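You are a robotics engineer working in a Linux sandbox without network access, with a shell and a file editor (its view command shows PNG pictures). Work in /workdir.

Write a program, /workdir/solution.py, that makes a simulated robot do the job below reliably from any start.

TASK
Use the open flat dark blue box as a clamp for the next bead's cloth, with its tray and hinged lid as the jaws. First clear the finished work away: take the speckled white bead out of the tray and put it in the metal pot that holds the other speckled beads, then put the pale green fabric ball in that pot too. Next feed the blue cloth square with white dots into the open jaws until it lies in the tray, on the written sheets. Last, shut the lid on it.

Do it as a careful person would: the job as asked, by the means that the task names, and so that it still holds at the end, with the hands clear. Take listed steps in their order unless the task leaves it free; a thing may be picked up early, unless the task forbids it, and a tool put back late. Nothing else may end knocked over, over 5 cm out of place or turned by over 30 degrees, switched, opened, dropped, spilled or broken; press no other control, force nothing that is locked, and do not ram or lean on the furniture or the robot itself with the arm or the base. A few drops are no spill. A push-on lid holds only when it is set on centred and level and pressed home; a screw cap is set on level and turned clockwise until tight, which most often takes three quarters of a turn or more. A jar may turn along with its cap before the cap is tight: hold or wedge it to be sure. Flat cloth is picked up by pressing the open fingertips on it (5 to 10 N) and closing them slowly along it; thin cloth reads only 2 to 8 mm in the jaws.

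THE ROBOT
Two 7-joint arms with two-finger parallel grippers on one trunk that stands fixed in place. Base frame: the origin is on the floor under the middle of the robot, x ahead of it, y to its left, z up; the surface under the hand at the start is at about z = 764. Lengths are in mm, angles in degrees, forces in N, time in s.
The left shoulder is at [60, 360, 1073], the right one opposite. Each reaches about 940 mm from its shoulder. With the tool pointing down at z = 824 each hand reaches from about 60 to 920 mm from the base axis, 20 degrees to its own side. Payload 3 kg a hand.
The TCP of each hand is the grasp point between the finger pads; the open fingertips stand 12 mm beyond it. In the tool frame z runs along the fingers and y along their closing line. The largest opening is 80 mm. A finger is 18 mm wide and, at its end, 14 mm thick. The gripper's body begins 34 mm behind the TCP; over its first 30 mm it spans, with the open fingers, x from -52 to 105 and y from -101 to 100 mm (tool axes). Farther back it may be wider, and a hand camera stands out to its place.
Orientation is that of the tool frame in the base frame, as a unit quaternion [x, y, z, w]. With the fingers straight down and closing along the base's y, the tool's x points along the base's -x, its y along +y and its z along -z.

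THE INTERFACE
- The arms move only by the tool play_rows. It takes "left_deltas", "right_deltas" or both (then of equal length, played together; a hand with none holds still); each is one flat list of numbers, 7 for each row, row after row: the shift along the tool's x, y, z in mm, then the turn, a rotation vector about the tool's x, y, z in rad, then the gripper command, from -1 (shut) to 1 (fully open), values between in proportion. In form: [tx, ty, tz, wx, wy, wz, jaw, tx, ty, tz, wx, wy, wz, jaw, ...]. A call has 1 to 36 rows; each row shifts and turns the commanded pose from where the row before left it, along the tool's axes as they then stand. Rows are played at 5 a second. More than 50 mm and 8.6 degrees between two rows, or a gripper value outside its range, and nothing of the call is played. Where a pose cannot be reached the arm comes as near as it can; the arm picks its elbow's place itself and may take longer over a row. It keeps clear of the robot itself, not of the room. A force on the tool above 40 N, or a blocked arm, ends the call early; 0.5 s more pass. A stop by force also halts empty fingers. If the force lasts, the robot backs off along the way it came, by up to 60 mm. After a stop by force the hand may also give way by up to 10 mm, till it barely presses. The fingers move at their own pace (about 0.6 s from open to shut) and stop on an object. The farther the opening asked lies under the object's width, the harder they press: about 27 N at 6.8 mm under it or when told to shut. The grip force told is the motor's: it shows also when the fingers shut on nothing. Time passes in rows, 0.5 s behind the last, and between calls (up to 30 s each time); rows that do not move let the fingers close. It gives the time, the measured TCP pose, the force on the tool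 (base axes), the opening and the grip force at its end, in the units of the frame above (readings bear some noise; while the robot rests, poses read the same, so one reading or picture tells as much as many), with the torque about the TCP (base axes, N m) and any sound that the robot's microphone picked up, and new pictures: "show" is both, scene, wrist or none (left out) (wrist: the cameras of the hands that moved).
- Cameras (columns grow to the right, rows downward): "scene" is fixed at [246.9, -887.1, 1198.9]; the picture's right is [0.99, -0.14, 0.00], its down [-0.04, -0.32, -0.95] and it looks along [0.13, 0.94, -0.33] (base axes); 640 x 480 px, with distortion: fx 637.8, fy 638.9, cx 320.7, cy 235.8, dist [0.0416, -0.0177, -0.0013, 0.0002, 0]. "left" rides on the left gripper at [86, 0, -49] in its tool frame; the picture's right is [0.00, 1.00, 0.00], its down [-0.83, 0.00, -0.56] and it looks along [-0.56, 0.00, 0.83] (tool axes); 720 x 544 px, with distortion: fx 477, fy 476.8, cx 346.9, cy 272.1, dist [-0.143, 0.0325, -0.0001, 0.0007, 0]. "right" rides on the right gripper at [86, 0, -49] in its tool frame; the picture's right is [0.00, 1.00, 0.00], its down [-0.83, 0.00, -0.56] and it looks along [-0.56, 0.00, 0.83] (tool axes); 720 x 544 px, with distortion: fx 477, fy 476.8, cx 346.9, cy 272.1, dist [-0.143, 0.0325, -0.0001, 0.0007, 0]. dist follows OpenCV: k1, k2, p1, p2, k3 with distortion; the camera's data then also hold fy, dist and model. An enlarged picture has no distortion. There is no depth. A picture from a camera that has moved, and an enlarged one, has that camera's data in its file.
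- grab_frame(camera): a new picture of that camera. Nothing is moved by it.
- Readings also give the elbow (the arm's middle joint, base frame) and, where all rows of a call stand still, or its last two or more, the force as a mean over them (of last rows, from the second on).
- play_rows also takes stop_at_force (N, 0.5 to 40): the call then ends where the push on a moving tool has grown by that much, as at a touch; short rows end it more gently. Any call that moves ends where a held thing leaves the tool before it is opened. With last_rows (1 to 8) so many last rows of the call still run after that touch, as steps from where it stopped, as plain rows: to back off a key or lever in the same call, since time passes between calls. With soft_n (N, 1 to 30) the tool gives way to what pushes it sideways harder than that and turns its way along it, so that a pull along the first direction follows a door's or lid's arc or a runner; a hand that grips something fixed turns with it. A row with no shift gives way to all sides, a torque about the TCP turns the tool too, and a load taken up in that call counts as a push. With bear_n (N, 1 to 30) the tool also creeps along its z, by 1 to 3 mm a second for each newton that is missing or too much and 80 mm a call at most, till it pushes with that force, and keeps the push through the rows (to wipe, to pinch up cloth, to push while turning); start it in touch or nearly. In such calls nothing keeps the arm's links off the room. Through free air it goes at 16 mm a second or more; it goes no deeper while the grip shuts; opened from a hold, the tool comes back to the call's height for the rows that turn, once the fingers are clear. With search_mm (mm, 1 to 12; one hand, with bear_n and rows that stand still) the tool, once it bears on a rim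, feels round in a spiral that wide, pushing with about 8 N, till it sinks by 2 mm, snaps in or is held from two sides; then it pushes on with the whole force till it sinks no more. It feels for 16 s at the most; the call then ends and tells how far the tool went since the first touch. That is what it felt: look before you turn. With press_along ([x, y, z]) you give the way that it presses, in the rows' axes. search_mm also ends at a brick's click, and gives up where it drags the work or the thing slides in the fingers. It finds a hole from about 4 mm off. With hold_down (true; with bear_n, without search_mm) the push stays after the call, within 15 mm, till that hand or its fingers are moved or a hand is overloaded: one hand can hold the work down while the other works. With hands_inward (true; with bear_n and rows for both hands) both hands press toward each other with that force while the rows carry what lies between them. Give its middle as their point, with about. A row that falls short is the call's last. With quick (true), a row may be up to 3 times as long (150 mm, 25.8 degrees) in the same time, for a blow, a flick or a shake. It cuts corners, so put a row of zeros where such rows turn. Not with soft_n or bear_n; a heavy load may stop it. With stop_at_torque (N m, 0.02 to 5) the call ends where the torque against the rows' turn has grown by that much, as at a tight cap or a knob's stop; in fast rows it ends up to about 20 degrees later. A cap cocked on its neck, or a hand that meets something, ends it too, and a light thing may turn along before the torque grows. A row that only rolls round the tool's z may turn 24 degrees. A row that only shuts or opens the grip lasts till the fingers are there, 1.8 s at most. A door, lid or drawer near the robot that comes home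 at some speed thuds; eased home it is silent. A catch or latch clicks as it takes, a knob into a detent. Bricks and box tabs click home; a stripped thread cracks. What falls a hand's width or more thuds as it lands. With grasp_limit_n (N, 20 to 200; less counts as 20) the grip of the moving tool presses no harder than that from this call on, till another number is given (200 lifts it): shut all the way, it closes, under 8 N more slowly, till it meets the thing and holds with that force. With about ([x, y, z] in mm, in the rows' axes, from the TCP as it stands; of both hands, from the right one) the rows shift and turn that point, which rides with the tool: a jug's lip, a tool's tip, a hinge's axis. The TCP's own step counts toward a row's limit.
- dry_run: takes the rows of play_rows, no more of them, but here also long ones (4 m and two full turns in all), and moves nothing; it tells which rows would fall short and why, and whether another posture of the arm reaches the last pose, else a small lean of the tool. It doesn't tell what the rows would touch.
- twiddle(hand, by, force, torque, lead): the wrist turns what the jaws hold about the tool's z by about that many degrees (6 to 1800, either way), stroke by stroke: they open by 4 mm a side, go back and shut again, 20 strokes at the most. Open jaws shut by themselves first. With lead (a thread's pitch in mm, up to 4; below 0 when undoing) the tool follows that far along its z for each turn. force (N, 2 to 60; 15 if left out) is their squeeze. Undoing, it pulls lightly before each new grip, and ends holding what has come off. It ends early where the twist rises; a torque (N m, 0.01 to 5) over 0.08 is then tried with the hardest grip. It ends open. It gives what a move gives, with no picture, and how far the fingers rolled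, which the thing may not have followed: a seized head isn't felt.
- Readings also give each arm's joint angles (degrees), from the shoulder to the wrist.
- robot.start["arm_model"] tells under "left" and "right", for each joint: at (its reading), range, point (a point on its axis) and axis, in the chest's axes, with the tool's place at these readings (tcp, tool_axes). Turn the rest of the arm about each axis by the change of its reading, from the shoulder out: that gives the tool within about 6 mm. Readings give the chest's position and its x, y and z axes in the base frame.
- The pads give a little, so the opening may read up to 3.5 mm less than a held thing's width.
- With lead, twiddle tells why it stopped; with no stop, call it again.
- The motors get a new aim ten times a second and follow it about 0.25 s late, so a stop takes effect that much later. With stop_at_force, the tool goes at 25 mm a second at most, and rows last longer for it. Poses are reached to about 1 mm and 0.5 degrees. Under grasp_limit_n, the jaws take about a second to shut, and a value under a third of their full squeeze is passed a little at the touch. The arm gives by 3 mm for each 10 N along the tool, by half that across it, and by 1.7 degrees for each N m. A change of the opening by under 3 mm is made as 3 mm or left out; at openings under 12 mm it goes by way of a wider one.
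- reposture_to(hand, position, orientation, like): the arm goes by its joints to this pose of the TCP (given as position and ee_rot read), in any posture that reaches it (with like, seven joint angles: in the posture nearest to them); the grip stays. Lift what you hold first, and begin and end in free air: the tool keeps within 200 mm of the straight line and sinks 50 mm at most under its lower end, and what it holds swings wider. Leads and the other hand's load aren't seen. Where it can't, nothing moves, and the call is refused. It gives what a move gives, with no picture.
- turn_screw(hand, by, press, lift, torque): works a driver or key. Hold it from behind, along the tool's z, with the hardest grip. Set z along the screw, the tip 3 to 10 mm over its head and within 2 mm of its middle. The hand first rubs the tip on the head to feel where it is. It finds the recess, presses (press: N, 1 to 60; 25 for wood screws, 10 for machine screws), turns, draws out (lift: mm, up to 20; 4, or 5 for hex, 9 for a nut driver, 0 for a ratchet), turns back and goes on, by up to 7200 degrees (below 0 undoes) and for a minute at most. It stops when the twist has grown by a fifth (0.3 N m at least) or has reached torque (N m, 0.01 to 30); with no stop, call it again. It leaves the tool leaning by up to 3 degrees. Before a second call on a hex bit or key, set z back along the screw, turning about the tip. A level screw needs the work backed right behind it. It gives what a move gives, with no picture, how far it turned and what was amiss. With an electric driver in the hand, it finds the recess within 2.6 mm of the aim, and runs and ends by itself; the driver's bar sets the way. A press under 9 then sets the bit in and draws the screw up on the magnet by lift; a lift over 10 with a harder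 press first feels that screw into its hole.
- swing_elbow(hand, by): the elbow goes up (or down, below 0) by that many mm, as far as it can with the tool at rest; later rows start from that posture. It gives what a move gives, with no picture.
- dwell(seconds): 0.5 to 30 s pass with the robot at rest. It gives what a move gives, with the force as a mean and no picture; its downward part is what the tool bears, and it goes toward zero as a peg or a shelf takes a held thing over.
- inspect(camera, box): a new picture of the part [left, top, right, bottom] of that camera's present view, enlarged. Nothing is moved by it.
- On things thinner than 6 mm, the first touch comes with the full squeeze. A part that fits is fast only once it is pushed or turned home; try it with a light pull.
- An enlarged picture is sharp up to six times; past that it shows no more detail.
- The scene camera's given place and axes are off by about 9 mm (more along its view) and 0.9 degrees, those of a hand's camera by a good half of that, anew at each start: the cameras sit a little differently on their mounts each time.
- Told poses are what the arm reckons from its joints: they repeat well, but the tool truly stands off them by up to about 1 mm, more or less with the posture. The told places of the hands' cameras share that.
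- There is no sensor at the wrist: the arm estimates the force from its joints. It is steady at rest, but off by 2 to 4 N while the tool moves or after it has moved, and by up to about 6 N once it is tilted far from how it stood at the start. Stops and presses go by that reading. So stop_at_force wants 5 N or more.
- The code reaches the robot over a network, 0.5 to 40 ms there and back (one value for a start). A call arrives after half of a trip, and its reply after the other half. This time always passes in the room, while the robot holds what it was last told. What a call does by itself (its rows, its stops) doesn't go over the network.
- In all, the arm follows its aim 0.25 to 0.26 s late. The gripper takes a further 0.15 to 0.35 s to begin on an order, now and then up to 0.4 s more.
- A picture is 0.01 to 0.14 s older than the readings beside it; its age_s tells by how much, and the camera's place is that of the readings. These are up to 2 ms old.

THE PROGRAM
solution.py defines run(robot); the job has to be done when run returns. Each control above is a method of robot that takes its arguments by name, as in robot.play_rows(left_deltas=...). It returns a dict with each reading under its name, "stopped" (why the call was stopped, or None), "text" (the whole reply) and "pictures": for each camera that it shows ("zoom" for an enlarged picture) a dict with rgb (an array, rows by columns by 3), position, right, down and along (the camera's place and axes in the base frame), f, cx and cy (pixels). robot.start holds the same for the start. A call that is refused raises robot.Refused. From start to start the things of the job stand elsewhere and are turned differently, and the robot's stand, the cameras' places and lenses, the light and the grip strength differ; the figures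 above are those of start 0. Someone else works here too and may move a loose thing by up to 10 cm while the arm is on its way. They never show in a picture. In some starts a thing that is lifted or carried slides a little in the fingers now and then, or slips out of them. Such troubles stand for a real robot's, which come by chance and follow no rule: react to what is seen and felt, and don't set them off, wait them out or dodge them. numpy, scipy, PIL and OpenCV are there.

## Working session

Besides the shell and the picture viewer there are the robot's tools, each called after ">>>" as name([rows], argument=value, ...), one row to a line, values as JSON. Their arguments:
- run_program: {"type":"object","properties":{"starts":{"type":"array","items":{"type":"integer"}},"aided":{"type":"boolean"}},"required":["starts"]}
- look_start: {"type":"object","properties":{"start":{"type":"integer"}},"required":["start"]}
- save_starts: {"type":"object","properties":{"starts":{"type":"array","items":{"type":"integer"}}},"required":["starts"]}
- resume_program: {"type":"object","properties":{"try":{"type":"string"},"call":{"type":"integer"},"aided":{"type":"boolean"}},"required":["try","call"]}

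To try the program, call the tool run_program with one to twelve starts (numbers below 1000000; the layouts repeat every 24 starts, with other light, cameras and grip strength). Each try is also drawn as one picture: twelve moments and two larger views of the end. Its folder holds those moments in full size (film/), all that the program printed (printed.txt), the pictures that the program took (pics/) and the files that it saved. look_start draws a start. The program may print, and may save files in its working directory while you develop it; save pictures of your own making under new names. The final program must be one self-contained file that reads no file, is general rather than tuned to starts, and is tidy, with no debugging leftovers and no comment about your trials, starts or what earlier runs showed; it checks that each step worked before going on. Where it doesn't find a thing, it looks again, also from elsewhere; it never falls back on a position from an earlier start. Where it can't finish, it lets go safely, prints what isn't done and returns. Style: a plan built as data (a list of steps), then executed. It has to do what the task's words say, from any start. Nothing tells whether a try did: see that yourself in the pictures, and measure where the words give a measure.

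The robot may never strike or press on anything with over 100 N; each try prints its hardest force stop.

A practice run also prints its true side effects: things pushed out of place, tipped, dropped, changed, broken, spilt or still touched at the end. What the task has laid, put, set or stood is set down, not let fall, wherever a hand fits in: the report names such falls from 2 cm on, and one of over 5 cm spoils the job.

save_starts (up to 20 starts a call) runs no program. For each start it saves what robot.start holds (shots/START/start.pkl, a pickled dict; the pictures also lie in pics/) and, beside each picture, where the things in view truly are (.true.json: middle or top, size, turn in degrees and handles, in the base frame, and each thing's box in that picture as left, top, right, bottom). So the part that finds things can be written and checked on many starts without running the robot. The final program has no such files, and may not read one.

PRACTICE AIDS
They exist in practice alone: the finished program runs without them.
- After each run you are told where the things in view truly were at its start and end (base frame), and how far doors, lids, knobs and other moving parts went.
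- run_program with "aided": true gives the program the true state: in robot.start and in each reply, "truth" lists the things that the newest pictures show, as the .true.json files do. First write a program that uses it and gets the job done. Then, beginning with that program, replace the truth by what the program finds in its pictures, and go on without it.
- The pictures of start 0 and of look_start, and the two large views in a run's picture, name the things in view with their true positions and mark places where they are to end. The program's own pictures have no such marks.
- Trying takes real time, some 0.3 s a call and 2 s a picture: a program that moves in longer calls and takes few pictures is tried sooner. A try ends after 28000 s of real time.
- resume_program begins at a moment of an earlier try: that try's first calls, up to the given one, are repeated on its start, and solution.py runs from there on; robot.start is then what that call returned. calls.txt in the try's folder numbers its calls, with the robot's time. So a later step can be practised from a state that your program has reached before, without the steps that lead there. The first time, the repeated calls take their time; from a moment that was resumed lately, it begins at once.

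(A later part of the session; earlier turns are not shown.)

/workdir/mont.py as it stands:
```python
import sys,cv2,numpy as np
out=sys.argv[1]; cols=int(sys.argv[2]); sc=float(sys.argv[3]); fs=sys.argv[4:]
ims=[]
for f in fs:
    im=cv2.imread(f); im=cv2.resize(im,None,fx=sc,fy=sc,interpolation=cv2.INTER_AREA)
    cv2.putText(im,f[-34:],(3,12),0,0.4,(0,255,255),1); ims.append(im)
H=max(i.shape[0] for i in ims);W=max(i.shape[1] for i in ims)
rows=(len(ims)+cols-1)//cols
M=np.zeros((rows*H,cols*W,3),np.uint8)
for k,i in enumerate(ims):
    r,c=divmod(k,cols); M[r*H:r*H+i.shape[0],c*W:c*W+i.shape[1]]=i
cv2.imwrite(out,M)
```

View /workdir/v/a.png

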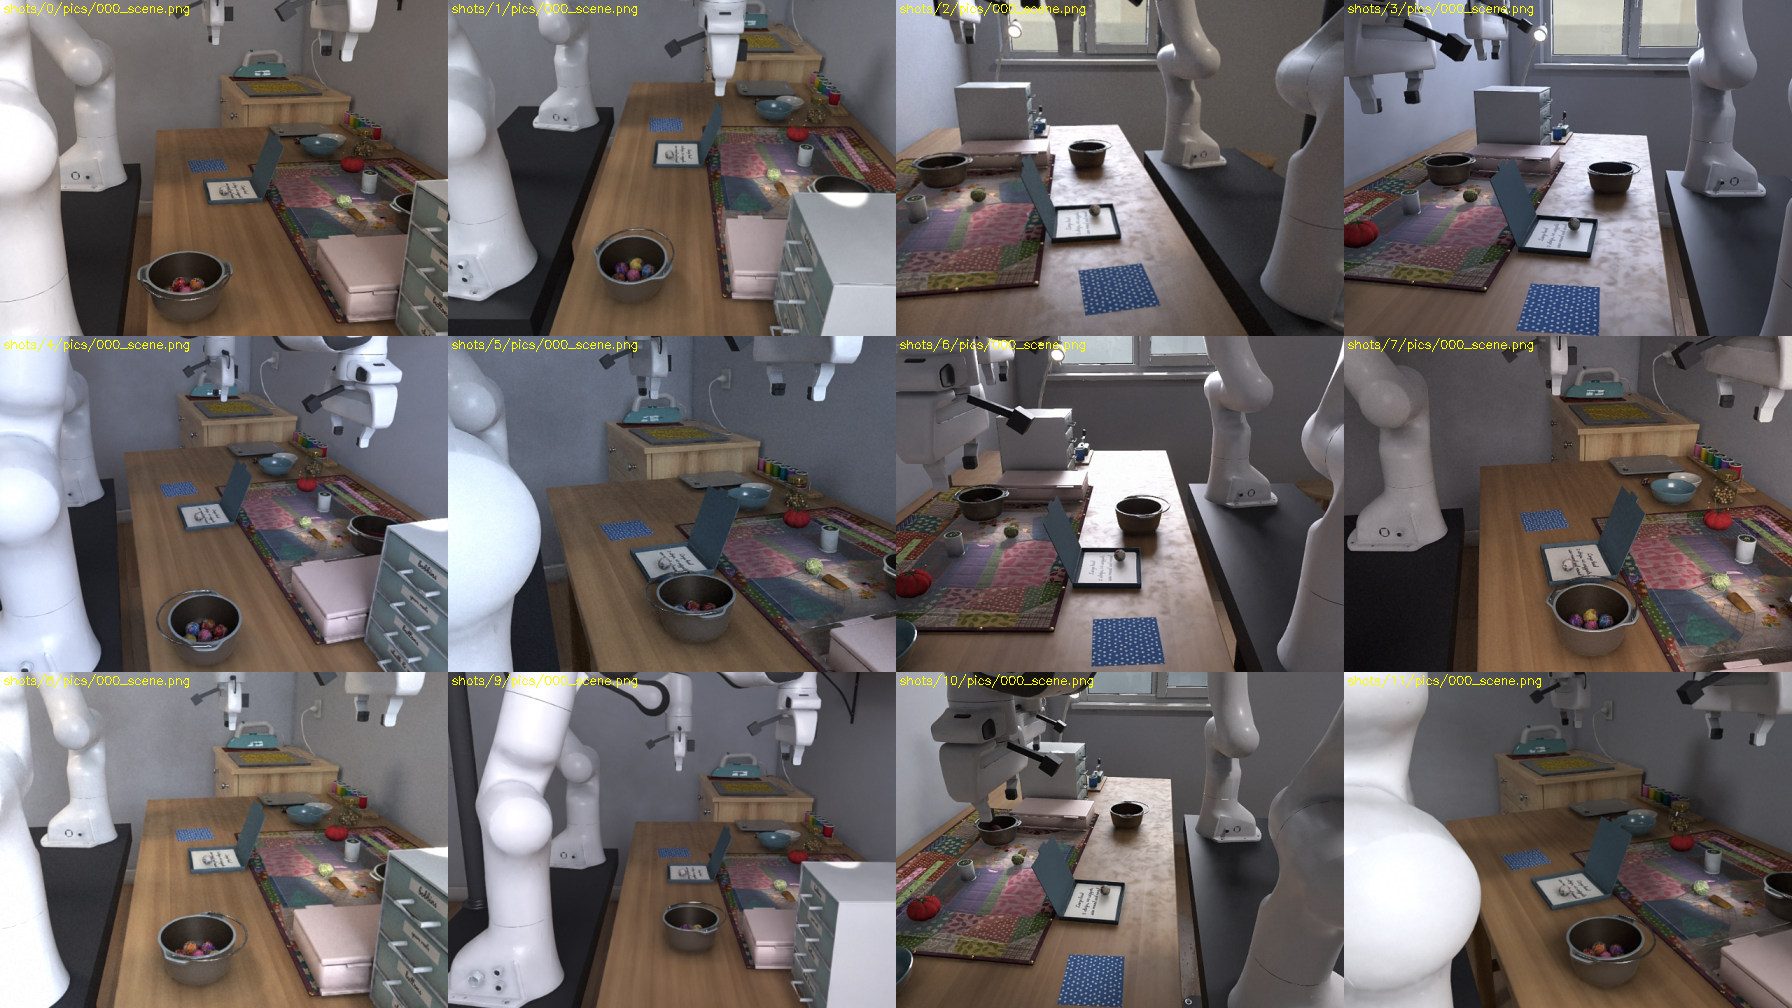

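View /workdir/v/b.png

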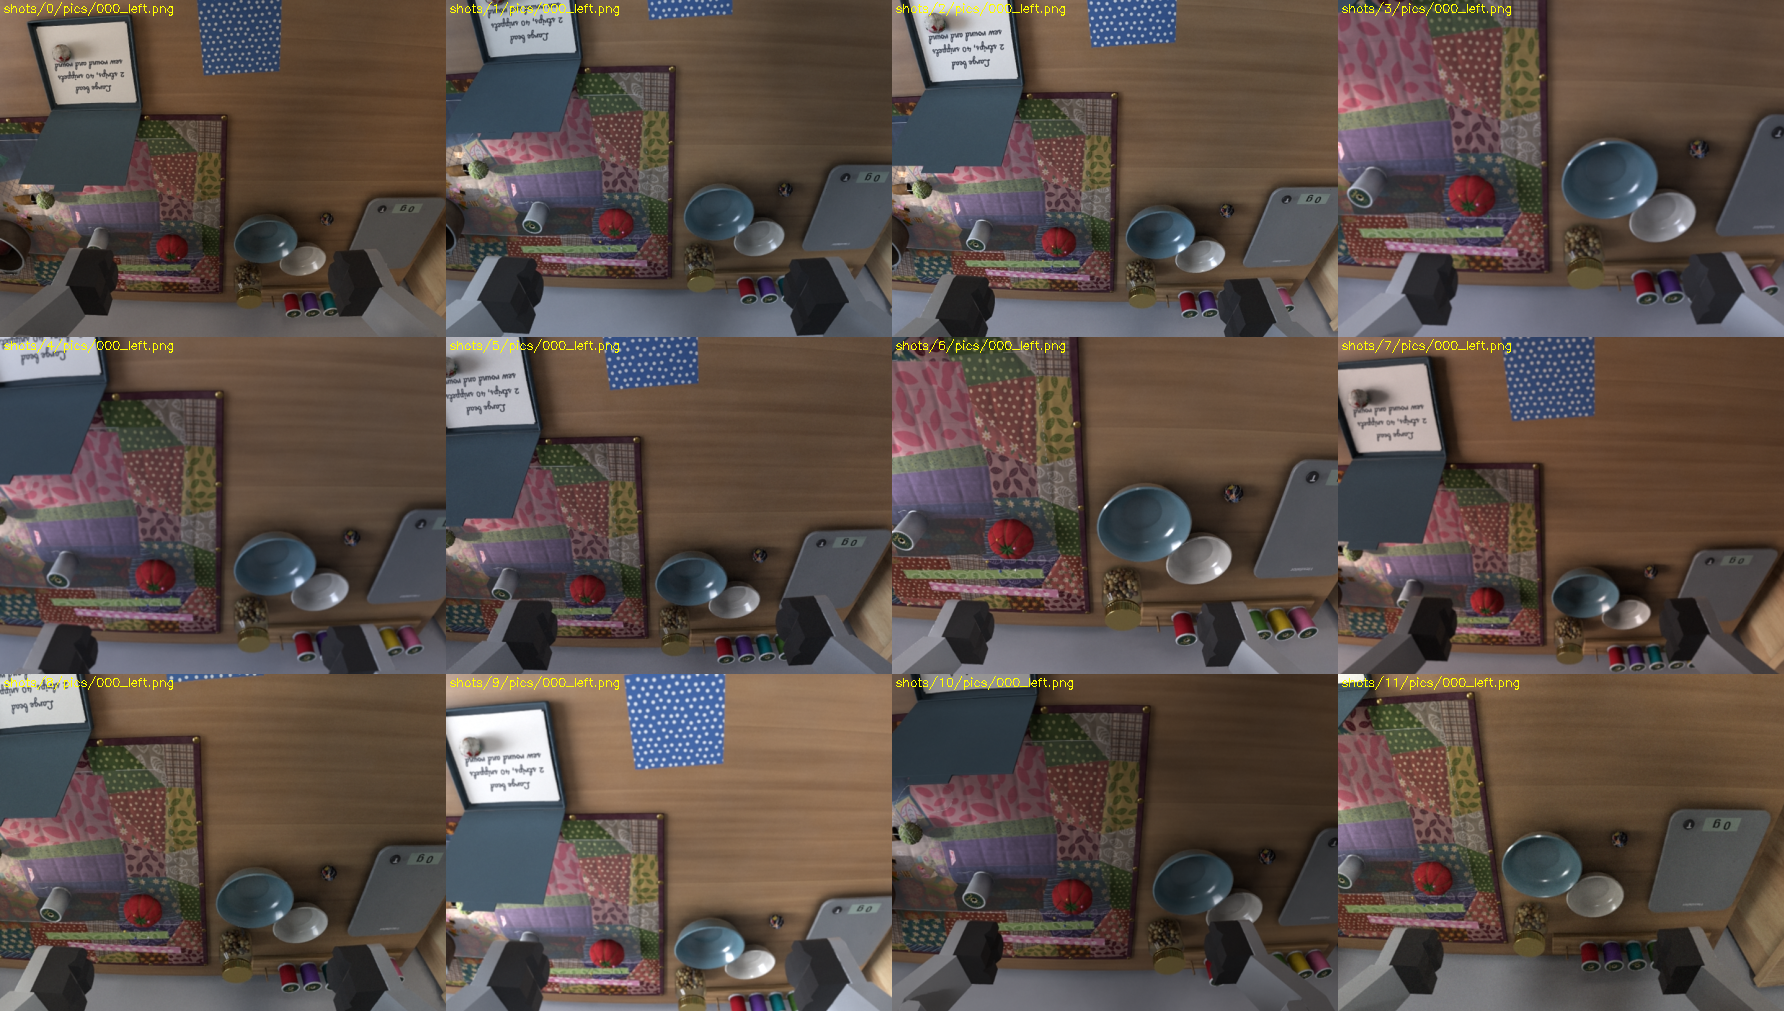

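```bash
cd /workdir; python3 mont.py v/b.png 4 0.62 $(for i in 0 1 2 3 4 5 6 7 8 9 10 11; do echo shots/$i/pics/000_right.png; done); python3 mont.py v/a.png 2 1.45 $(for i in 2 6 9 10; do echo shots/$i/pics/000_scene.png; done)
```

```text
(no output)
```

View /workdir/v/b.png

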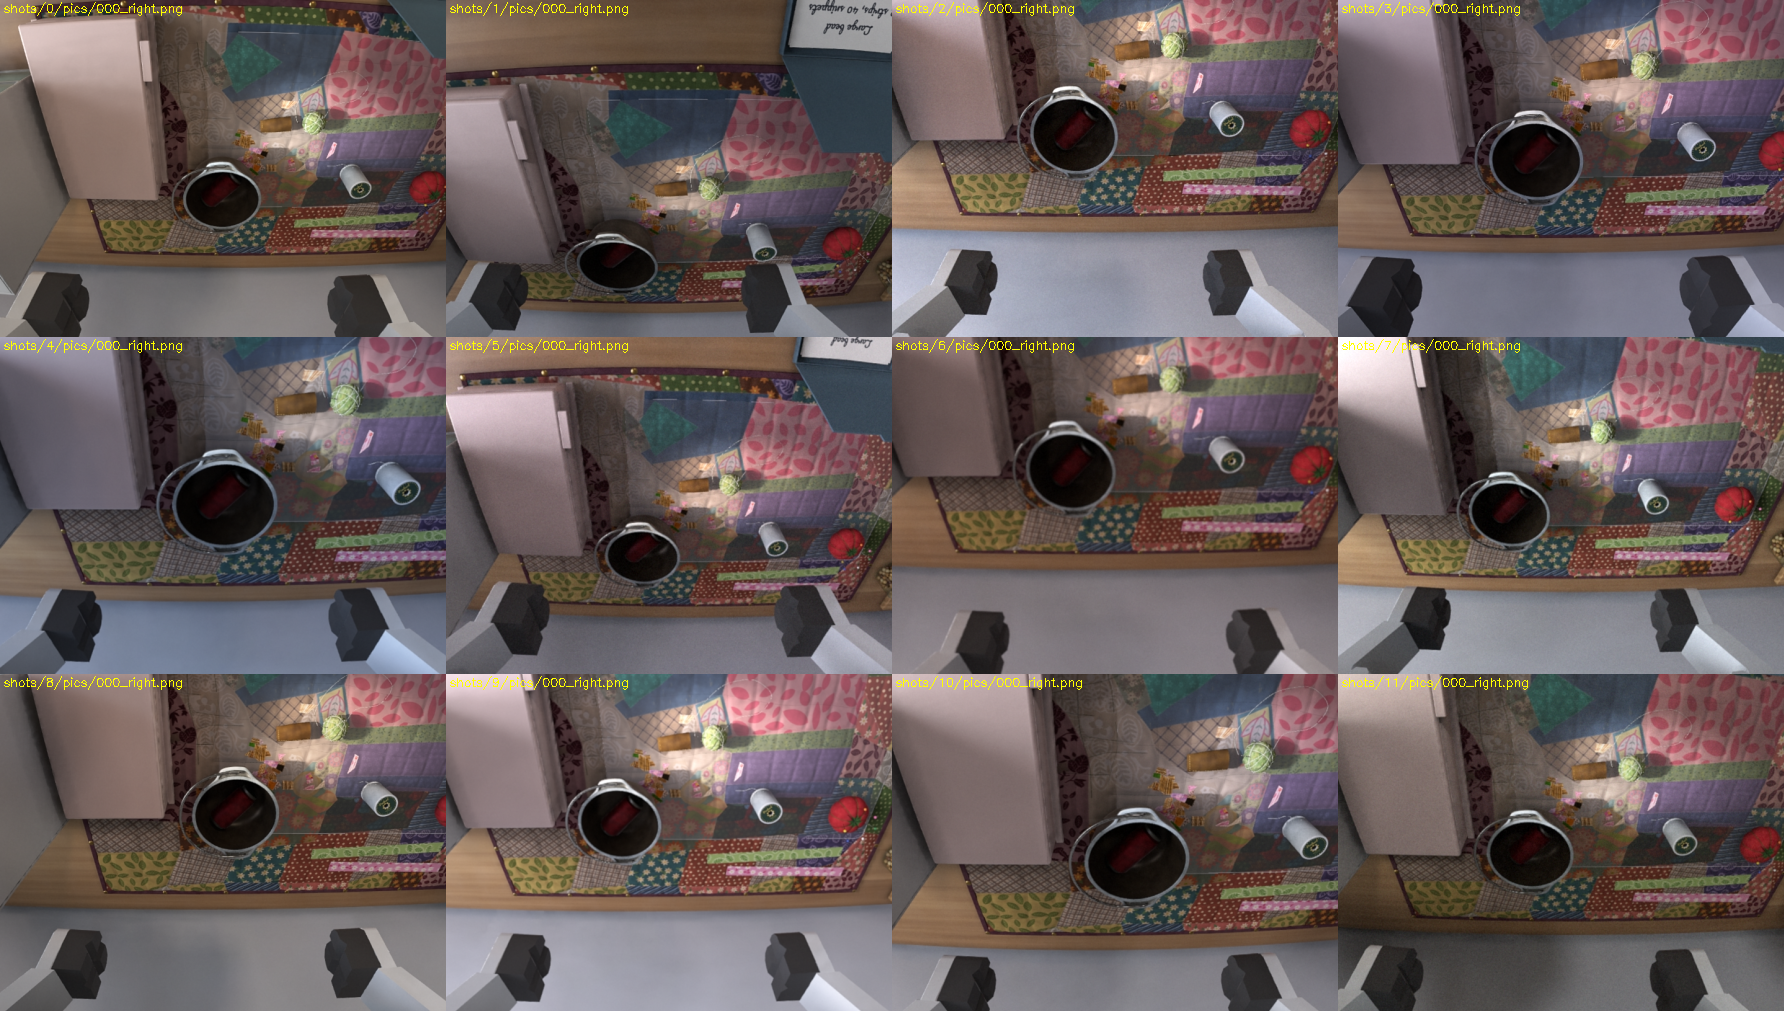

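View /workdir/v/a.png

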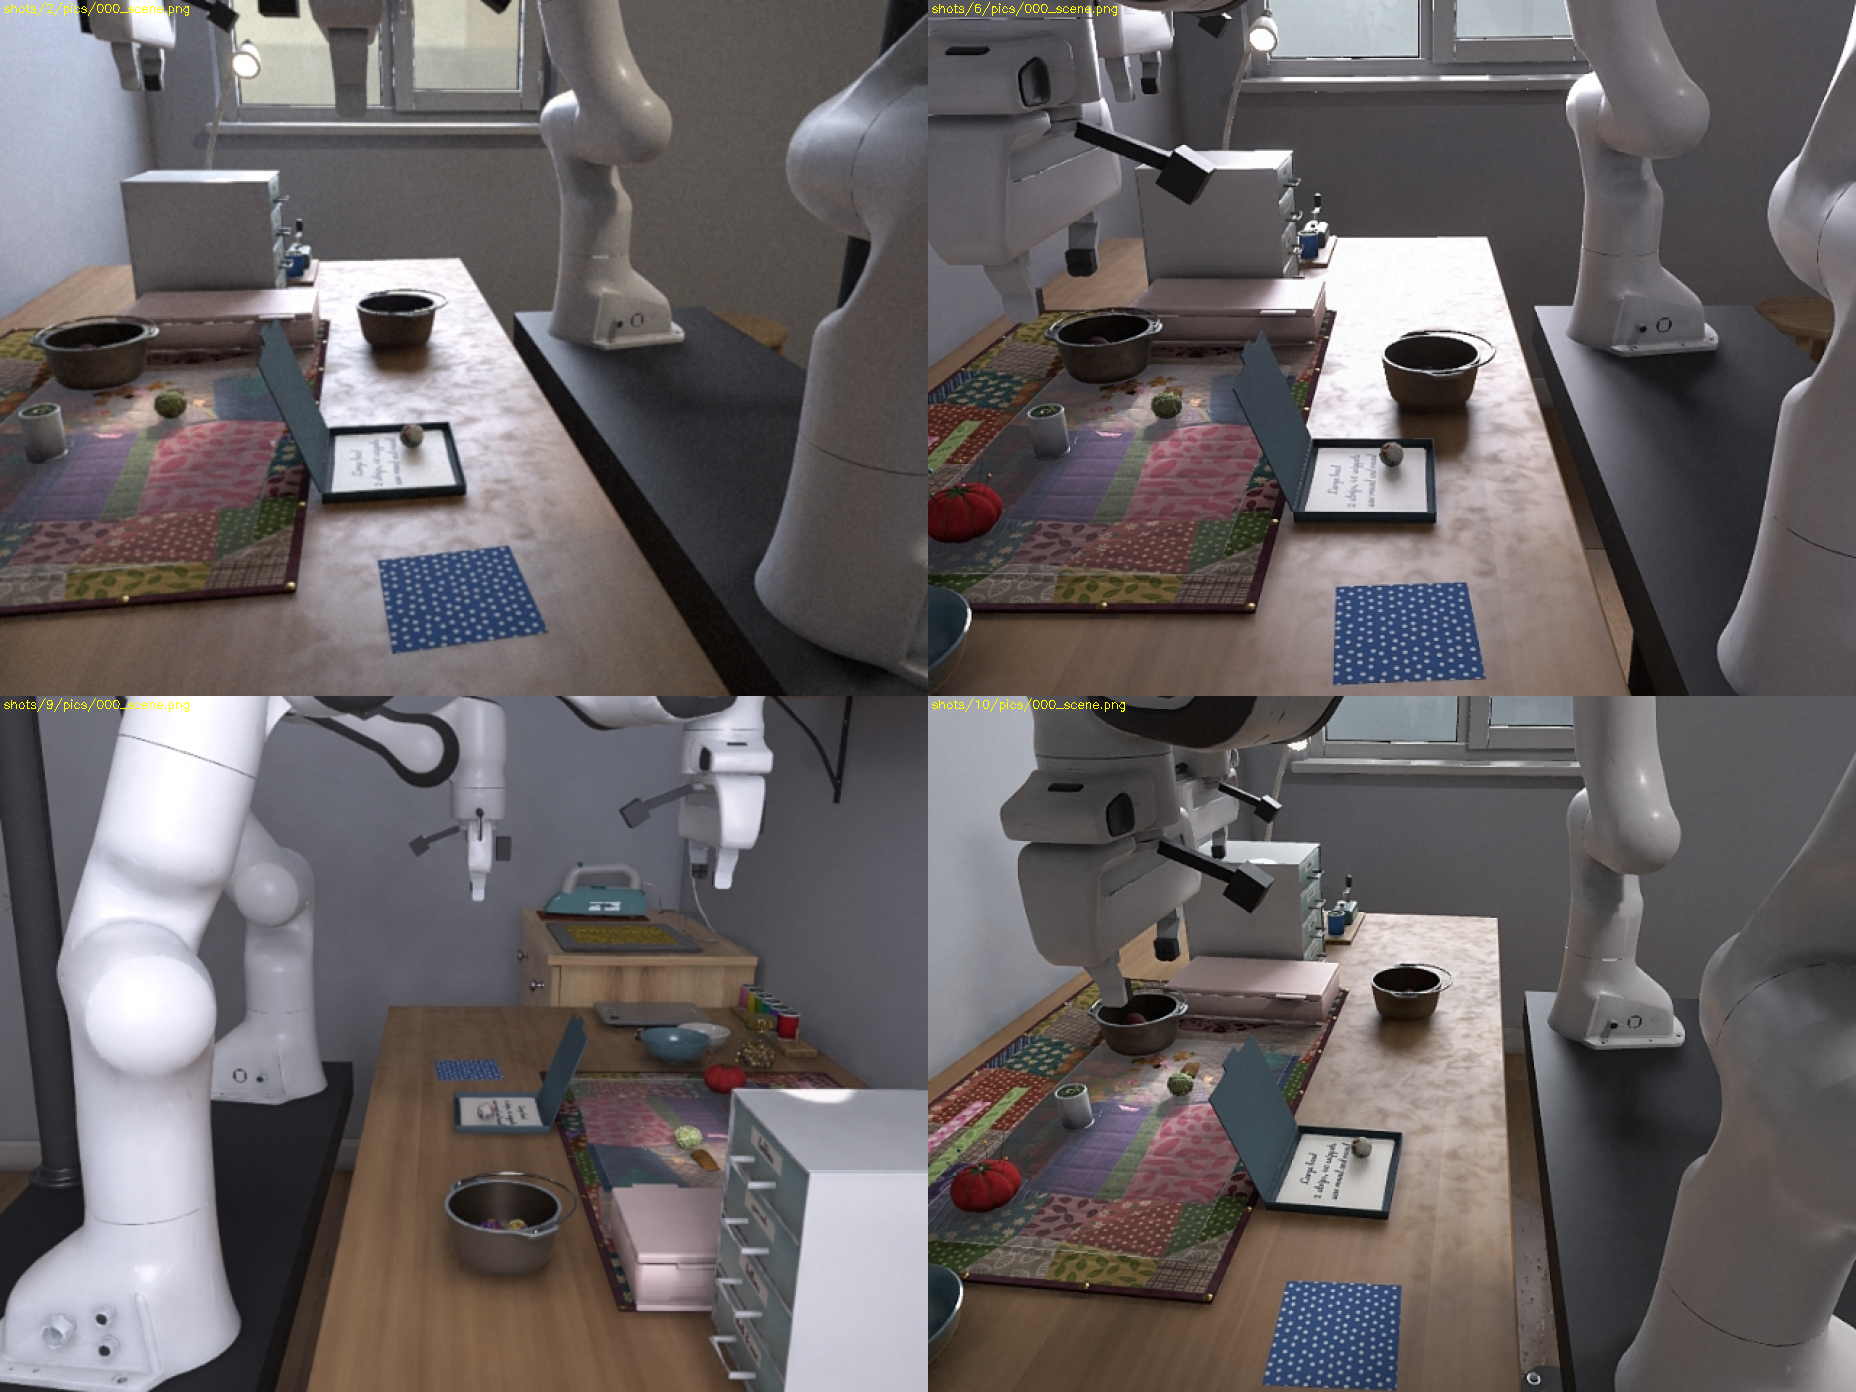

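```bash
cd /workdir; mkdir -p dev; cat > dev/lib0.py <<'E'
import numpy as np, pickle, time
from scipy.spatial.transform import Rotation as Rot, Slerp
np.set_printoptions(precision=1, suppress=True)
DOWN = Rot.from_quat([0, 1, 0, 0])
def ori(yaw=0.0, tilt=0.0, roll=0.0):
    return Rot.from_euler('z', yaw, degrees=True) * DOWN * Rot.from_euler('y', tilt, degrees=True)* Rot.from_euler('x', roll, degrees=True)
class Bot:
    def __init__(s, robot):
        s.r = robot; s.st = dict(robot.start); s.truth = {}; s.note(robot.start)
        s.jaw = {h: s.st[h+'_finger_gap'] if s.st[h+'_finger_force']<5 else 0 for h in ('left','right')}
        s.n=0
    def note(s, rep):
        s.st.update({k: v for k, v in rep.items() if v is not None or k=='stopped'})
        tr = rep.get('truth')
        if tr:
            if isinstance(tr, dict): tr = tr.get('things', [])
            for t in tr: s.truth[t['name']] = t
        return rep
    def pos(s, h): return np.array(s.st[h+'_position'], float)
    def rot(s, h): return Rot.from_quat(s.st[h+'_ee_rot'])
    def rows(s, h, way, jaw=None, mm=40, deg=8, hold=0):
        p, R = s.pos(h), s.rot(h)
        if jaw is not None: s.jaw[h] = jaw
        j = float(np.clip(s.jaw[h]/40-1, -1, 1))
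        out = []
        for q, Q in way:
            q = p if q is None else np.array(q, float); Q = R if Q is None else Q
            rv = (R.inv()*Q).as_rotvec()
            n = max(1, int(np.ceil(max(np.linalg.norm(q-p)/mm, np.degrees(np.linalg.norm(rv))/deg))))
            for i in range(n):
                Ri = R*Rot.from_rotvec(rv*i/n)
                out.append([*Ri.inv().apply((q-p)/n), *(rv/n), j])
            p, R = q, Q
        out += [[0,0,0,0,0,0,j]]*hold
        return out
    def play(s, h, rows, **kw):
        for i in range(0, len(rows), 36):
            rep = s.note(s.r.play_rows(**{h+'_deltas': [float(x) for r in rows[i:i+36] for x in r]}, **kw))
            if rep['stopped']: break
        print(f"[{h}] t={rep['t']} p={s.pos(h)} F={rep[h+'_wrist_force']} T={rep[h+'_ft_torque']} gap={rep[h+'_finger_gap']} gf={rep[h+'_finger_force']} q={rep[h+'_joint angles']} stop={rep['stopped']}")
        return rep
    def go(s, h, p=None, R=None, jaw=None, mm=40, deg=8, hold=0, **kw):
        return s.play(h, s.rows(h, [(p, R)], jaw, mm, deg, hold), **kw)
    def path(s, h, way, jaw=None, mm=40, deg=8, hold=0, **kw):
        return s.play(h, s.rows(h, way, jaw, mm, deg, hold), **kw)
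    def grip(s, h, gap, n=2, **kw):
        return s.play(h, s.rows(h, [], gap, hold=n), **kw)
    def look(s, cam, name=None):
        rep = s.note(s.r.grab_frame(camera=cam))
        pic = rep['pictures'][cam]
        if name:
            pickle.dump({'pic':pic,'truth':rep.get('truth'),'st':{k:v for k,v in s.st.items() if k not in('pictures','truth')}}, open(name+'.pkl','wb'))
        return pic
    def T(s, name): return np.array(s.truth[name]['centre'], float)
BEAD,POT,BALL,CLOTH,BOX,LID='finished fabric bead','pot of finished beads','fabric ball','patchwork square','flat box for recipe sheets','lid of the recipe box'
E
cat > dev/e1.py <<'E'
def run(robot):
    print(type(robot.start['truth']), str(robot.start['truth'])[:300])
    b = Bot(robot)
    bead, pot, ball, box = b.T(BEAD), b.T(POT), b.T(BALL), b.T(BOX)
    h='right'
    rep=b.go(h, [pot[0]-20, pot[1], 1000], ori(0,20)); print(rep['text'])
    b.look(h,'pot1')
    b.go(h, [pot[0]-20, pot[1], 1000], ori(0,-20))
    b.look(h,'pot2')
    b.go('left',[300,420,1050],ori())
    b.look('left','cloth1')
    b.go(h, [bead[0]-60, bead[1], 980], ori())
    b.look(h,'bead1')
    b.go(h, [bead[0], bead[1], 850], ori(), jaw=50)
    b.look(h,'bead2')
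    b.go(h, [bead[0], bead[1], 781], ori(), mm=15, stop_at_force=8)
    b.look(h,'bead3')
    rep=b.grip(h,0,n=2,grasp_limit_n=20); print(rep['text'])
    b.go(h, [bead[0], bead[1], 900], ori(), mm=25)
    b.look(h,'bead4')
    b.go(h, [pot[0], pot[1], 900], ori())
    b.look(h,'bead5')
    b.go(h, [pot[0], pot[1], 840], ori())
    rep=b.go(h, [pot[0], pot[1], 780], ori(), mm=5, stop_at_force=5); print(rep['text'])
    b.look(h,'bead6'); b.look('scene')
    b.grip(h,36)
    b.go(h, [pot[0], pot[1], 900], ori())
    b.look(h,'bead7')
    print(b.truth[BEAD])
    b.path(h, [([pot[0], pot[1], 980], ori()),([ball[0]-100, ball[1]-60, 980], ori(30))])
    b.look(h,'ball1')
    b.go(h, [ball[0], ball[1], 900], ori(90), jaw=60)
    b.look(h,'ball2')
    b.go(h, [ball[0], ball[1], 830], ori(90))
    b.look(h,'ball3')
    b.go(h, [ball[0], ball[1], 784], ori(90), mm=15, stop_at_force=8)
    b.look(h,'ball4');b.look('scene')
    rep=b.grip(h,0,n=2,grasp_limit_n=20); print(rep['text'])
    b.go(h, [ball[0], ball[1], 940], ori(90), mm=25)
    b.look(h,'ball5')
    b.go(h, [pot[0], pot[1], 940], ori(0))
    b.go(h, [pot[0], pot[1], 840], ori())
    rep=b.go(h, [pot[0], pot[1], 780], ori(), mm=5, stop_at_force=5); print(rep['text'])
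    b.look(h,'ball6')
    b.grip(h,46)
    b.go(h, [pot[0], pot[1], 900], ori())
    b.look(h,'ball7')
    b.go(h, [pot[0]-20, pot[1], 1000], ori())
    b.look(h,'ball8')
    print(b.truth[BALL],b.truth[BEAD])
E
cat dev/lib0.py dev/e1.py > solution.py
```

```text
(no output)
```

>>> run_program(starts=[0], aided=true)

```text
start 0: the program ran to its end; ended at 43 s after 45 calls; force stops 0; side effects: bead green was dropped, not set down; fabric ball was let fall 11 cm into its place; picture: runs/002_start0/film.png
truly, at the start (base frame, mm): finished fabric bead middle [388.0, 141.0, 777.0], turned -91.0 degrees; pot of finished beads middle [271.0, -281.0, 790.0], turned -91.0 degrees; fabric ball middle [655.0, 31.0, 781.0], turned -90.0 degrees; patchwork square middle [370.0, 390.0, 760.0], its own corners [[311.0, 441.0, 760.0], [319.0, 331.0, 760.0], [429.0, 339.0, 760.0], [421.0, 449.0, 760.0]], 100% lying open; flat box for recipe sheets middle [410.0, 170.0, 766.0], turned -90.0 degrees; lid of the recipe box middle [502.0, 170.0, 837.0], turned to 110.0 degrees (shut 0.0, open 110.0); sewing box lid middle [642.0, -281.0, 813.0], turned to -0.0 degrees (shut 0.0, open 93.0); bail of the small aluminium pot middle [775.0, -156.0, 828.0], turned to -0.0 degrees (shut 0.0, open 165.0); fabric scrap middle [680.0, -76.0, 766.0], its own corners [[677.0, -71.0, 766.0], [675.0, -81.0, 766.0], [682.0, -84.0, 766.0], [685.0, -70.0, 767.0]], 100% lying open; stray fabric scrap middle [634.0, -9.0, 766.0], its own corners [[628.0, 5.0, 766.0], [627.0, -17.0, 766.0], [639.0, -18.0, 766.0], [640.0, -7.0, 766.0]], 100% lying open; leather thimble middle [666.0, -25.0, 772.0], turned -82.0 degrees; fabric scrap middle [685.0, -81.0, 766.0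], its own corners [[683.0, -77.0, 767.0], [681.0, -85.0, 766.0], [687.0, -86.0, 766.0], [689.0, -77.0, 766.0]], 100% lying open; fabric scrap middle [681.0, -69.0, 766.0], its own corners [[677.0, -68.0, 766.0], [677.0, -72.0, 766.0], [686.0, -69.0, 766.0], [682.0, -65.0, 766.0]], 100% lying open; fabric scrap middle [688.0, -64.0, 766.0], its own corners [[685.0, -60.0, 766.0], [685.0, -69.0, 766.0], [690.0, -68.0, 766.0], [692.0, -59.0, 766.0]], 100% lying open; fabric scrap middle [698.0, -86.0, 766.0], its own corners [[692.0, -81.0, 766.0], [699.0, -90.0, 766.0], [702.0, -91.0, 766.0], [700.0, -83.0, 766.0]], 100% lying open; fabric scrap middle [695.0, -74.0, 766.0], its own corners [[686.0, -69.0, 767.0], [684.0, -78.0, 766.0], [703.0, -79.0, 766.0], [709.0, -70.0, 766.0]], 100% lying open
truly, at the end (base frame, mm): finished fabric bead middle [388.0, 141.0, 777.0], turned -91.0 degrees; pot of finished beads middle [271.0, -281.0, 790.0], turned -91.0 degrees; fabric ball middle [267.0, -299.0, 800.0], turned 143.0 degrees; patchwork square middle [370.0, 390.0, 760.0], its own corners [[311.0, 441.0, 760.0], [319.0, 331.0, 760.0], [429.0, 339.0, 760.0], [421.0, 449.0, 760.0]], 100% lying open; flat box for recipe sheets middle [410.0, 170.0, 766.0], turned -90.0 degrees; lid of the recipe box middle [502.0, 170.0, 837.0], turned to 110.0 degrees (shut 0.0, open 110.0); bail of the pot of finished beads middle [270.0, -332.0, 822.0], turned to -0.0 degrees (shut 0.0, open 165.0); threaded needle middle [258.0, -299.0, 794.0], turned -29.0 degrees; finished fabric bead middle [271.0, -281.0, 777.0], turned 169.0 degrees; finished fabric bead middle [262.0, -254.0, 777.0], turned 169.0 degrees; finished fabric bead middle [297.0, -258.0, 777.0], turned 168.0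 degrees; finished fabric bead middle [300.0, -292.0, 777.0], turned 169.0 degrees; finished fabric bead middle [243.0, -275.0, 777.0], turned 169.0 degrees; finished fabric bead middle [252.0, -302.0, 777.0], turned 169.0 degrees; small thread reel middle [552.0, -246.0, 785.0], turned -90.0 degrees; small thread reel middle [564.0, -312.0, 785.0], turned -40.0 degrees
truly, parts that move: lid of the recipe box turns from 0 (shut) to 110 (open) degrees: 110 at the start, 110 to 110 on the way, 110 at the end; sewing box lid turns from 0 (shut) to 93 (open) degrees: -0 at the start, -0 to -0 on the way, -0 at the end; bail of the small aluminium pot turns from 0 (shut) to 165 (open) degrees: -0 at the start, -0 to -0 on the way, -0 at the end; bail of the pot of finished beads turns from 0 (shut) to 165 (open) degrees: -0 at the start, -0 to -0 on the way, -0 at the end
195.9, -63.1, 1079.1]
right joints allow a turn about the tool's z of: [200.0, -120.0]
chest position: [-0.0, 0.1, 1073.2]
chest axes: [[1.0, 0.0, 0.0], [0.0, 1.0, 0.0], [0.0, 0.0, 1.0]]
[right] t=34.9 p=[654.   31.6 939.9] F=[-1.0, -0.7, -0.4] T=[0.12, -0.02, 0.03] gap=24.9 gf=14.3 q=[-98.1, -74.4, 96.6, 81.0, 73.6, 85.9, -87.8] stop=None
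[right] t=38.3 p=[ 286.  -269.   940.6] F=[1.0, -1.0, -0.2] T=[0.15, 0.07, 0.04] gap=24.9 gf=14.1 q=[-34.9, -98.6, 71.1, 173.6, 71.7, 100.7, -32.0] stop=None
[right] t=39.0 p=[ 285.7 -268.9  937.5] F=[0.7, -1.6, 0.5] T=[0.18, 0.18, 0.1] gap=24.9 gf=14.5 q=[-34.5, -98.5, 71.8, 173.9, 72.5, 100.3, -31.9] stop=None
[right] t=39.9 p=[ 286.8 -269.1  933.2] F=[-0.3, -1.6, 1.4] T=[0.29, 0.07, 0.11] gap=24.9 gf=14.3 q=[-34.7, -98.7, 73.2, 173.9, 73.8, 100.6, -31.6] stop=None
t: 39.9
left_position: [300.1, 419.4, 1049.4]
left_ee_rot: [0.0, 1.0, 0.0, 0.0]
left_wrist_force: [0.1, -0.5, -0.2]
left_ft_torque: [-0.03, 0.0, 0.02]
left_finger_gap: 80.1
left_finger_force: 0.2
left_joint angles: [-4.7, -60.1, -8.9, 168.5, -8.1, 71.4, -6.5]
left_elbow: [-174.1, 354.0, 1300.9]
right_position: [286.8, -269.1, 933.2]
right_ee_rot: [-0.023, 1.0, -0.003, -0.003]
right_wrist_force: [-0.3, -1.6, 1.4]
right_ft_torque: [0.29, 0.07, 0.11]
right_finger_gap: 24.9
right_finger_force: 14.3
right_joint angles: [-34.7, -98.7, 73.2, 173.9, 73.8, 100.6, -31.6]
right_elbow: [-154.9, -115.0, 1048.7]
right hand out of reach, approached as far as the arm can: row 2 (row 2: joint 2, 4 at its end (1 is at the shoulder); short by 6.0 mm and 0.0 degrees)
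right joints allow a turn about the tool's z of: [150.0, -170.0]
chest position: [-0.0, 0.1, 1073.2]
chest axes: [[1.0, 0.0, 0.0], [0.0, 1.0, 0.0], [0.0, 0.0, 1.0]]
[right] t=41.4 p=[ 286.8 -269.1  933.2] F=[-0.3, -1.7, 1.7] T=[0.3, 0.07, 0.12] gap=46.0 gf=0.0 q=[-34.7, -98.7, 73.2, 173.9, 73.8, 100.6, -31.6] stop=None
[right] t=42.1 p=[ 286.9 -268.7  931.3] F=[0.6, -0.7, 1.3] T=[0.2, 0.01, 0.12] gap=46.0 gf=0.1 q=[-34.5, -98.6, 73.7, 174.0, 74.3, 100.3, -31.5] stop=None
[right] t=42.9 p=[ 276.1 -272.9  958.5] F=[-1.9, -0.2, -1.2] T=[0.34, -0.1, -0.09] gap=46.0 gf=0.0 q=[-34.3, -99.0, 65.5, 173.9, 66.1, 101.8, -30.4] stop=None
{'name': 'fabric ball', 'centre': [267.0, -299.0, 800.0], 'size': [34.0, 36.0, 30.0], 'yaw': 143.0, 'tilt': 129, 'foot_top_z': [772.0, 828.0]} {'name': 'finished fabric bead', 'centre': [252.0, -302.0, 777.0], 'size': [26.0, 26.0, 25.0], 'yaw': 169.0, 'tilt': 4, 'foot_top_z': [763.0, 790.0]}
```

```bash
cd /workdir; ls runs/002_start0 runs/002_start0/pics | head -90; grep -E '^\[|reach|short' runs/002_start0/printed.txt; cat runs/002_start0/calls.txt | cut -c1-150 | head -20
```

```text
runs/002_start0:
ball1.pkl
ball2.pkl
ball3.pkl
ball4.pkl
ball5.pkl
ball6.pkl
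ball7.pkl
ball8.pkl
bead1.pkl
bead2.pkl
bead3.pkl
bead4.pkl
bead5.pkl
bead6.pkl
bead7.pkl
calls.txt
cloth1.pkl
film
film.png
pics
pot1.pkl
pot2.pkl
printed.txt
solution.py

runs/002_start0/pics:
000_left.json
000_left.png
000_right.json
000_right.png
000_scene.json
000_scene.png
002_right.json
002_right.png
004_right.json
004_right.png
007_left.json
007_left.png
009_right.json
009_right.png
011_right.json
011_right.png
013_right.json
013_right.png
017_right.json
017_right.png
019_right.json
019_right.png
023_right.json
023_right.png
024_scene.json
024_scene.png
027_right.json
027_right.png
029_right.json
029_right.png
032_right.json
032_right.png
034_right.json
034_right.png
036_right.json
036_right.png
037_scene.json
037_scene.png
040_right.json
040_right.png
045_right.json
045_right.png
048_right.json
048_right.png
050_right.json
050_right.png
[right] t=2.6 p=[ 250.8 -281.   999.8] F=[0.0, -1.6, -0.6] T=[0.45, -0.07, -0.05] gap=80.1 gf=0.1 q=[18.4, -49.2, -1.5, 168.9, 5.2, 79.2, 15.7] stop=None
[right] t=4.7 p=[ 252.3 -280.2 1001.5] F=[-0.8, 0.3, 1.1] T=[-0.11, -0.15, 0.05] gap=80.1 gf=0.1 q=[76.1, -98.7, -51.3, 173.9, -52.1, 102.8, 71.3] stop=None
[left] t=6.0 p=[ 299.4  419.9 1049.7] F=[1.2, -1.3, 0.1] T=[0.22, 0.09, 0.0] gap=80.1 gf=0.1 q=[-4.7, -60.4, -9.0, 168.6, -8.1, 71.5, -6.7] stop=None
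[right] t=8.8 p=[326.1 121.5 981.6] F=[-0.2, -0.7, 0.3] T=[0.47, -0.04, -0.12] gap=80.1 gf=0.1 q=[163.8, -47.4, -92.4, 120.6, -52.5, 68.1, 96.1] stop=None
[right] t=10.1 p=[327.8 121.1 979.8] F=[1.9, -0.8, 0.8] T=[0.33, 0.29, -0.03] gap=49.9 gf=0.1 q=[163.8, -49.7, -91.9, 120.3, -54.6, 69.5, 97.1] stop=None
[right] t=10.8 p=[328.9 121.2 976.7] F=[-0.4, -0.3, 0.0] T=[0.19, -0.08, -0.02] gap=49.9 gf=0.0 q=[163.7, -50.9, -91.8, 120.5, -55.9, 69.6, 97.9] stop=None
[right] t=13.2 p=[329.1 121.1 976.6] F=[-0.2, -0.2, 0.2] T=[0.22, -0.05, -0.05] gap=0.0 gf=0.2 q=[163.7, -50.9, -91.8, 120.5, -55.9, 69.6, 97.9] stop=None
[right] t=13.9 p=[330.2 121.1 975.6] F=[-0.7, -1.2, -2.0] T=[0.18, -0.07, -0.02] gap=0.0 gf=0.1 q=[163.7, -53.6, -91.0, 120.2, -58.1, 71.5, 98.9] stop=None
[right] t=16.0 p=[ 287.9 -168.   921.4] F=[0.2, -0.1, 1.0] T=[0.12, 0.23, -0.12] gap=0.0 gf=0.1 q=[99.2, -68.5, -72.4, 167.4, -68.5, 72.1, 87.2] stop=None
[right] t=20.5 p=[ 280.8 -226.1  878.8] F=[-2.2, -0.7, -0.2] T=[0.12, -0.26, 0.02] gap=0.0 gf=0.2 q=[-25.2, -98.8, 88.8, 173.8, 89.7, 98.9, -18.8] stop=None
[right] t=21.4 p=[ 280.7 -228.4  874.5] F=[-2.7, 0.5, 0.3] T=[0.07, -0.27, -0.06] gap=0.0 gf=0.0 q=[-25.4, -97.9, 89.7, 174.0, 90.4, 98.2, -19.2] stop=None
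right hand out of reach, approached as far as the arm can: row 2 (row 2: joint 2, 4 at its end (1 is at the shoulder); short by 5.0 mm and 0.0 degrees)
[right] t=22.8 p=[ 280.7 -228.3  874.5] F=[-2.7, 0.5, 0.7] T=[0.05, -0.22, -0.05] gap=36.1 gf=0.1 q=[-25.4, -98.0, 89.8, 173.8, 90.0, 98.1, -19.0] stop=None
[right] t=23.5 p=[ 281.9 -231.1  876. ] F=[-3.3, 0.0, 0.5] T=[0.1, -0.28, -0.15] gap=36.1 gf=0.1 q=[-25.9, -98.6, 89.5, 173.8, 89.8, 98.8, -19.6] stop=None
[right] t=24.2 p=[ 282.1 -238.1  893.9] F=[-1.2, 1.9, -1.0] T=[-0.09, -0.18, -0.18] gap=36.1 gf=0.1 q=[-28.1, -99.2, 84.4, 173.7, 84.7, 100.3, -22.3] stop=None
[right] t=27.3 p=[657.   28.  900.5] F=[-2.1, -0.5, 1.6] T=[0.15, -0.22, -0.03] gap=60.1 gf=0.1 q=[-98.6, -76.8, 99.1, 81.7, 75.5, 83.0, -88.0] stop=None
[right] t=28.3 p=[654.4  32.2 830.3] F=[-0.2, 0.3, 2.1] T=[0.15, -0.05, -0.04] gap=60.1 gf=0.0 q=[-99.3, -81.8, 103.1, 81.2, 79.8, 78.7, -88.2] stop=None
[right] t=30.6 p=[655.   30.3 783.2] F=[-0.9, 0.6, 2.1] T=[0.06, 0.03, -0.04] gap=60.1 gf=0.1 q=[-100.6, -84.7, 106.4, 79.8, 81.8, 75.2, -88.8] stop=None
[right] t=33.0 p=[655.   30.5 783.3] F=[-0.7, 0.5, 1.8] T=[0.06, 0.05, -0.04] gap=25.1 gf=14.4 q=[-100.6, -84.7, 106.4, 79.8, 81.8, 75.2, -88.8] stop=None
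[right] t=34.9 p=[654.   31.6 939.9] F=[-1.0, -0.7, -0.4] T=[0.12, -0.02, 0.03] gap=24.9 gf=14.3 q=[-98.1, -74.4, 96.6, 81.0, 73.6, 85.9, -87.8] stop=None
[right] t=38.3 p=[ 286.  -269.   940.6] F=[1.0, -1.0, -0.2] T=[0.15, 0.07, 0.04] gap=24.9 gf=14.1 q=[-34.9, -98.6, 71.1, 173.6, 71.7, 100.7, -32.0] stop=None
[right] t=39.0 p=[ 285.7 -268.9  937.5] F=[0.7, -1.6, 0.5] T=[0.18, 0.18, 0.1] gap=24.9 gf=14.5 q=[-34.5, -98.5, 71.8, 173.9, 72.5, 100.3, -31.9] stop=None
[right] t=39.9 p=[ 286.8 -269.1  933.2] F=[-0.3, -1.6, 1.4] T=[0.29, 0.07, 0.11] gap=24.9 gf=14.3 q=[-34.7, -98.7, 73.2, 173.9, 73.8, 100.6, -31.6] stop=None
right hand out of reach, approached as far as the arm can: row 2 (row 2: joint 2, 4 at its end (1 is at the shoulder); short by 6.0 mm and 0.0 degrees)
[right] t=41.4 p=[ 286.8 -269.1  933.2] F=[-0.3, -1.7, 1.7] T=[0.3, 0.07, 0.12] gap=46.0 gf=0.0 q=[-34.7, -98.7, 73.2, 173.9, 73.8, 100.6, -31.6] stop=None
[right] t=42.1 p=[ 286.9 -268.7  931.3] F=[0.6, -0.7, 1.3] T=[0.2, 0.01, 0.12] gap=46.0 gf=0.1 q=[-34.5, -98.6, 73.7, 174.0, 74.3, 100.3, -31.5] stop=None
[right] t=42.9 p=[ 276.1 -272.9  958.5] F=[-1.9, -0.2, -1.2] T=[0.34, -0.1, -0.09] gap=46.0 gf=0.0 q=[-34.3, -99.0, 65.5, 173.9, 66.1, 101.8, -30.4] stop=None
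1 2.6 s play_rows
2 2.6 s grab_frame
3 4.7 s play_rows
4 4.7 s grab_frame
5 6.0 s play_rows
6 6.0 s grab_frame
7 8.8 s play_rows
8 8.8 s grab_frame
9 10.1 s play_rows
10 10.1 s grab_frame
11 10.8 s play_rows
12 10.8 s grab_frame
13 13.2 s play_rows
14 13.9 s play_rows
15 13.9 s grab_frame
16 16.0 s play_rows
17 16.0 s grab_frame
18 20.5 s play_rows
19 21.4 s play_rows
20 21.4 s grab_frame
```

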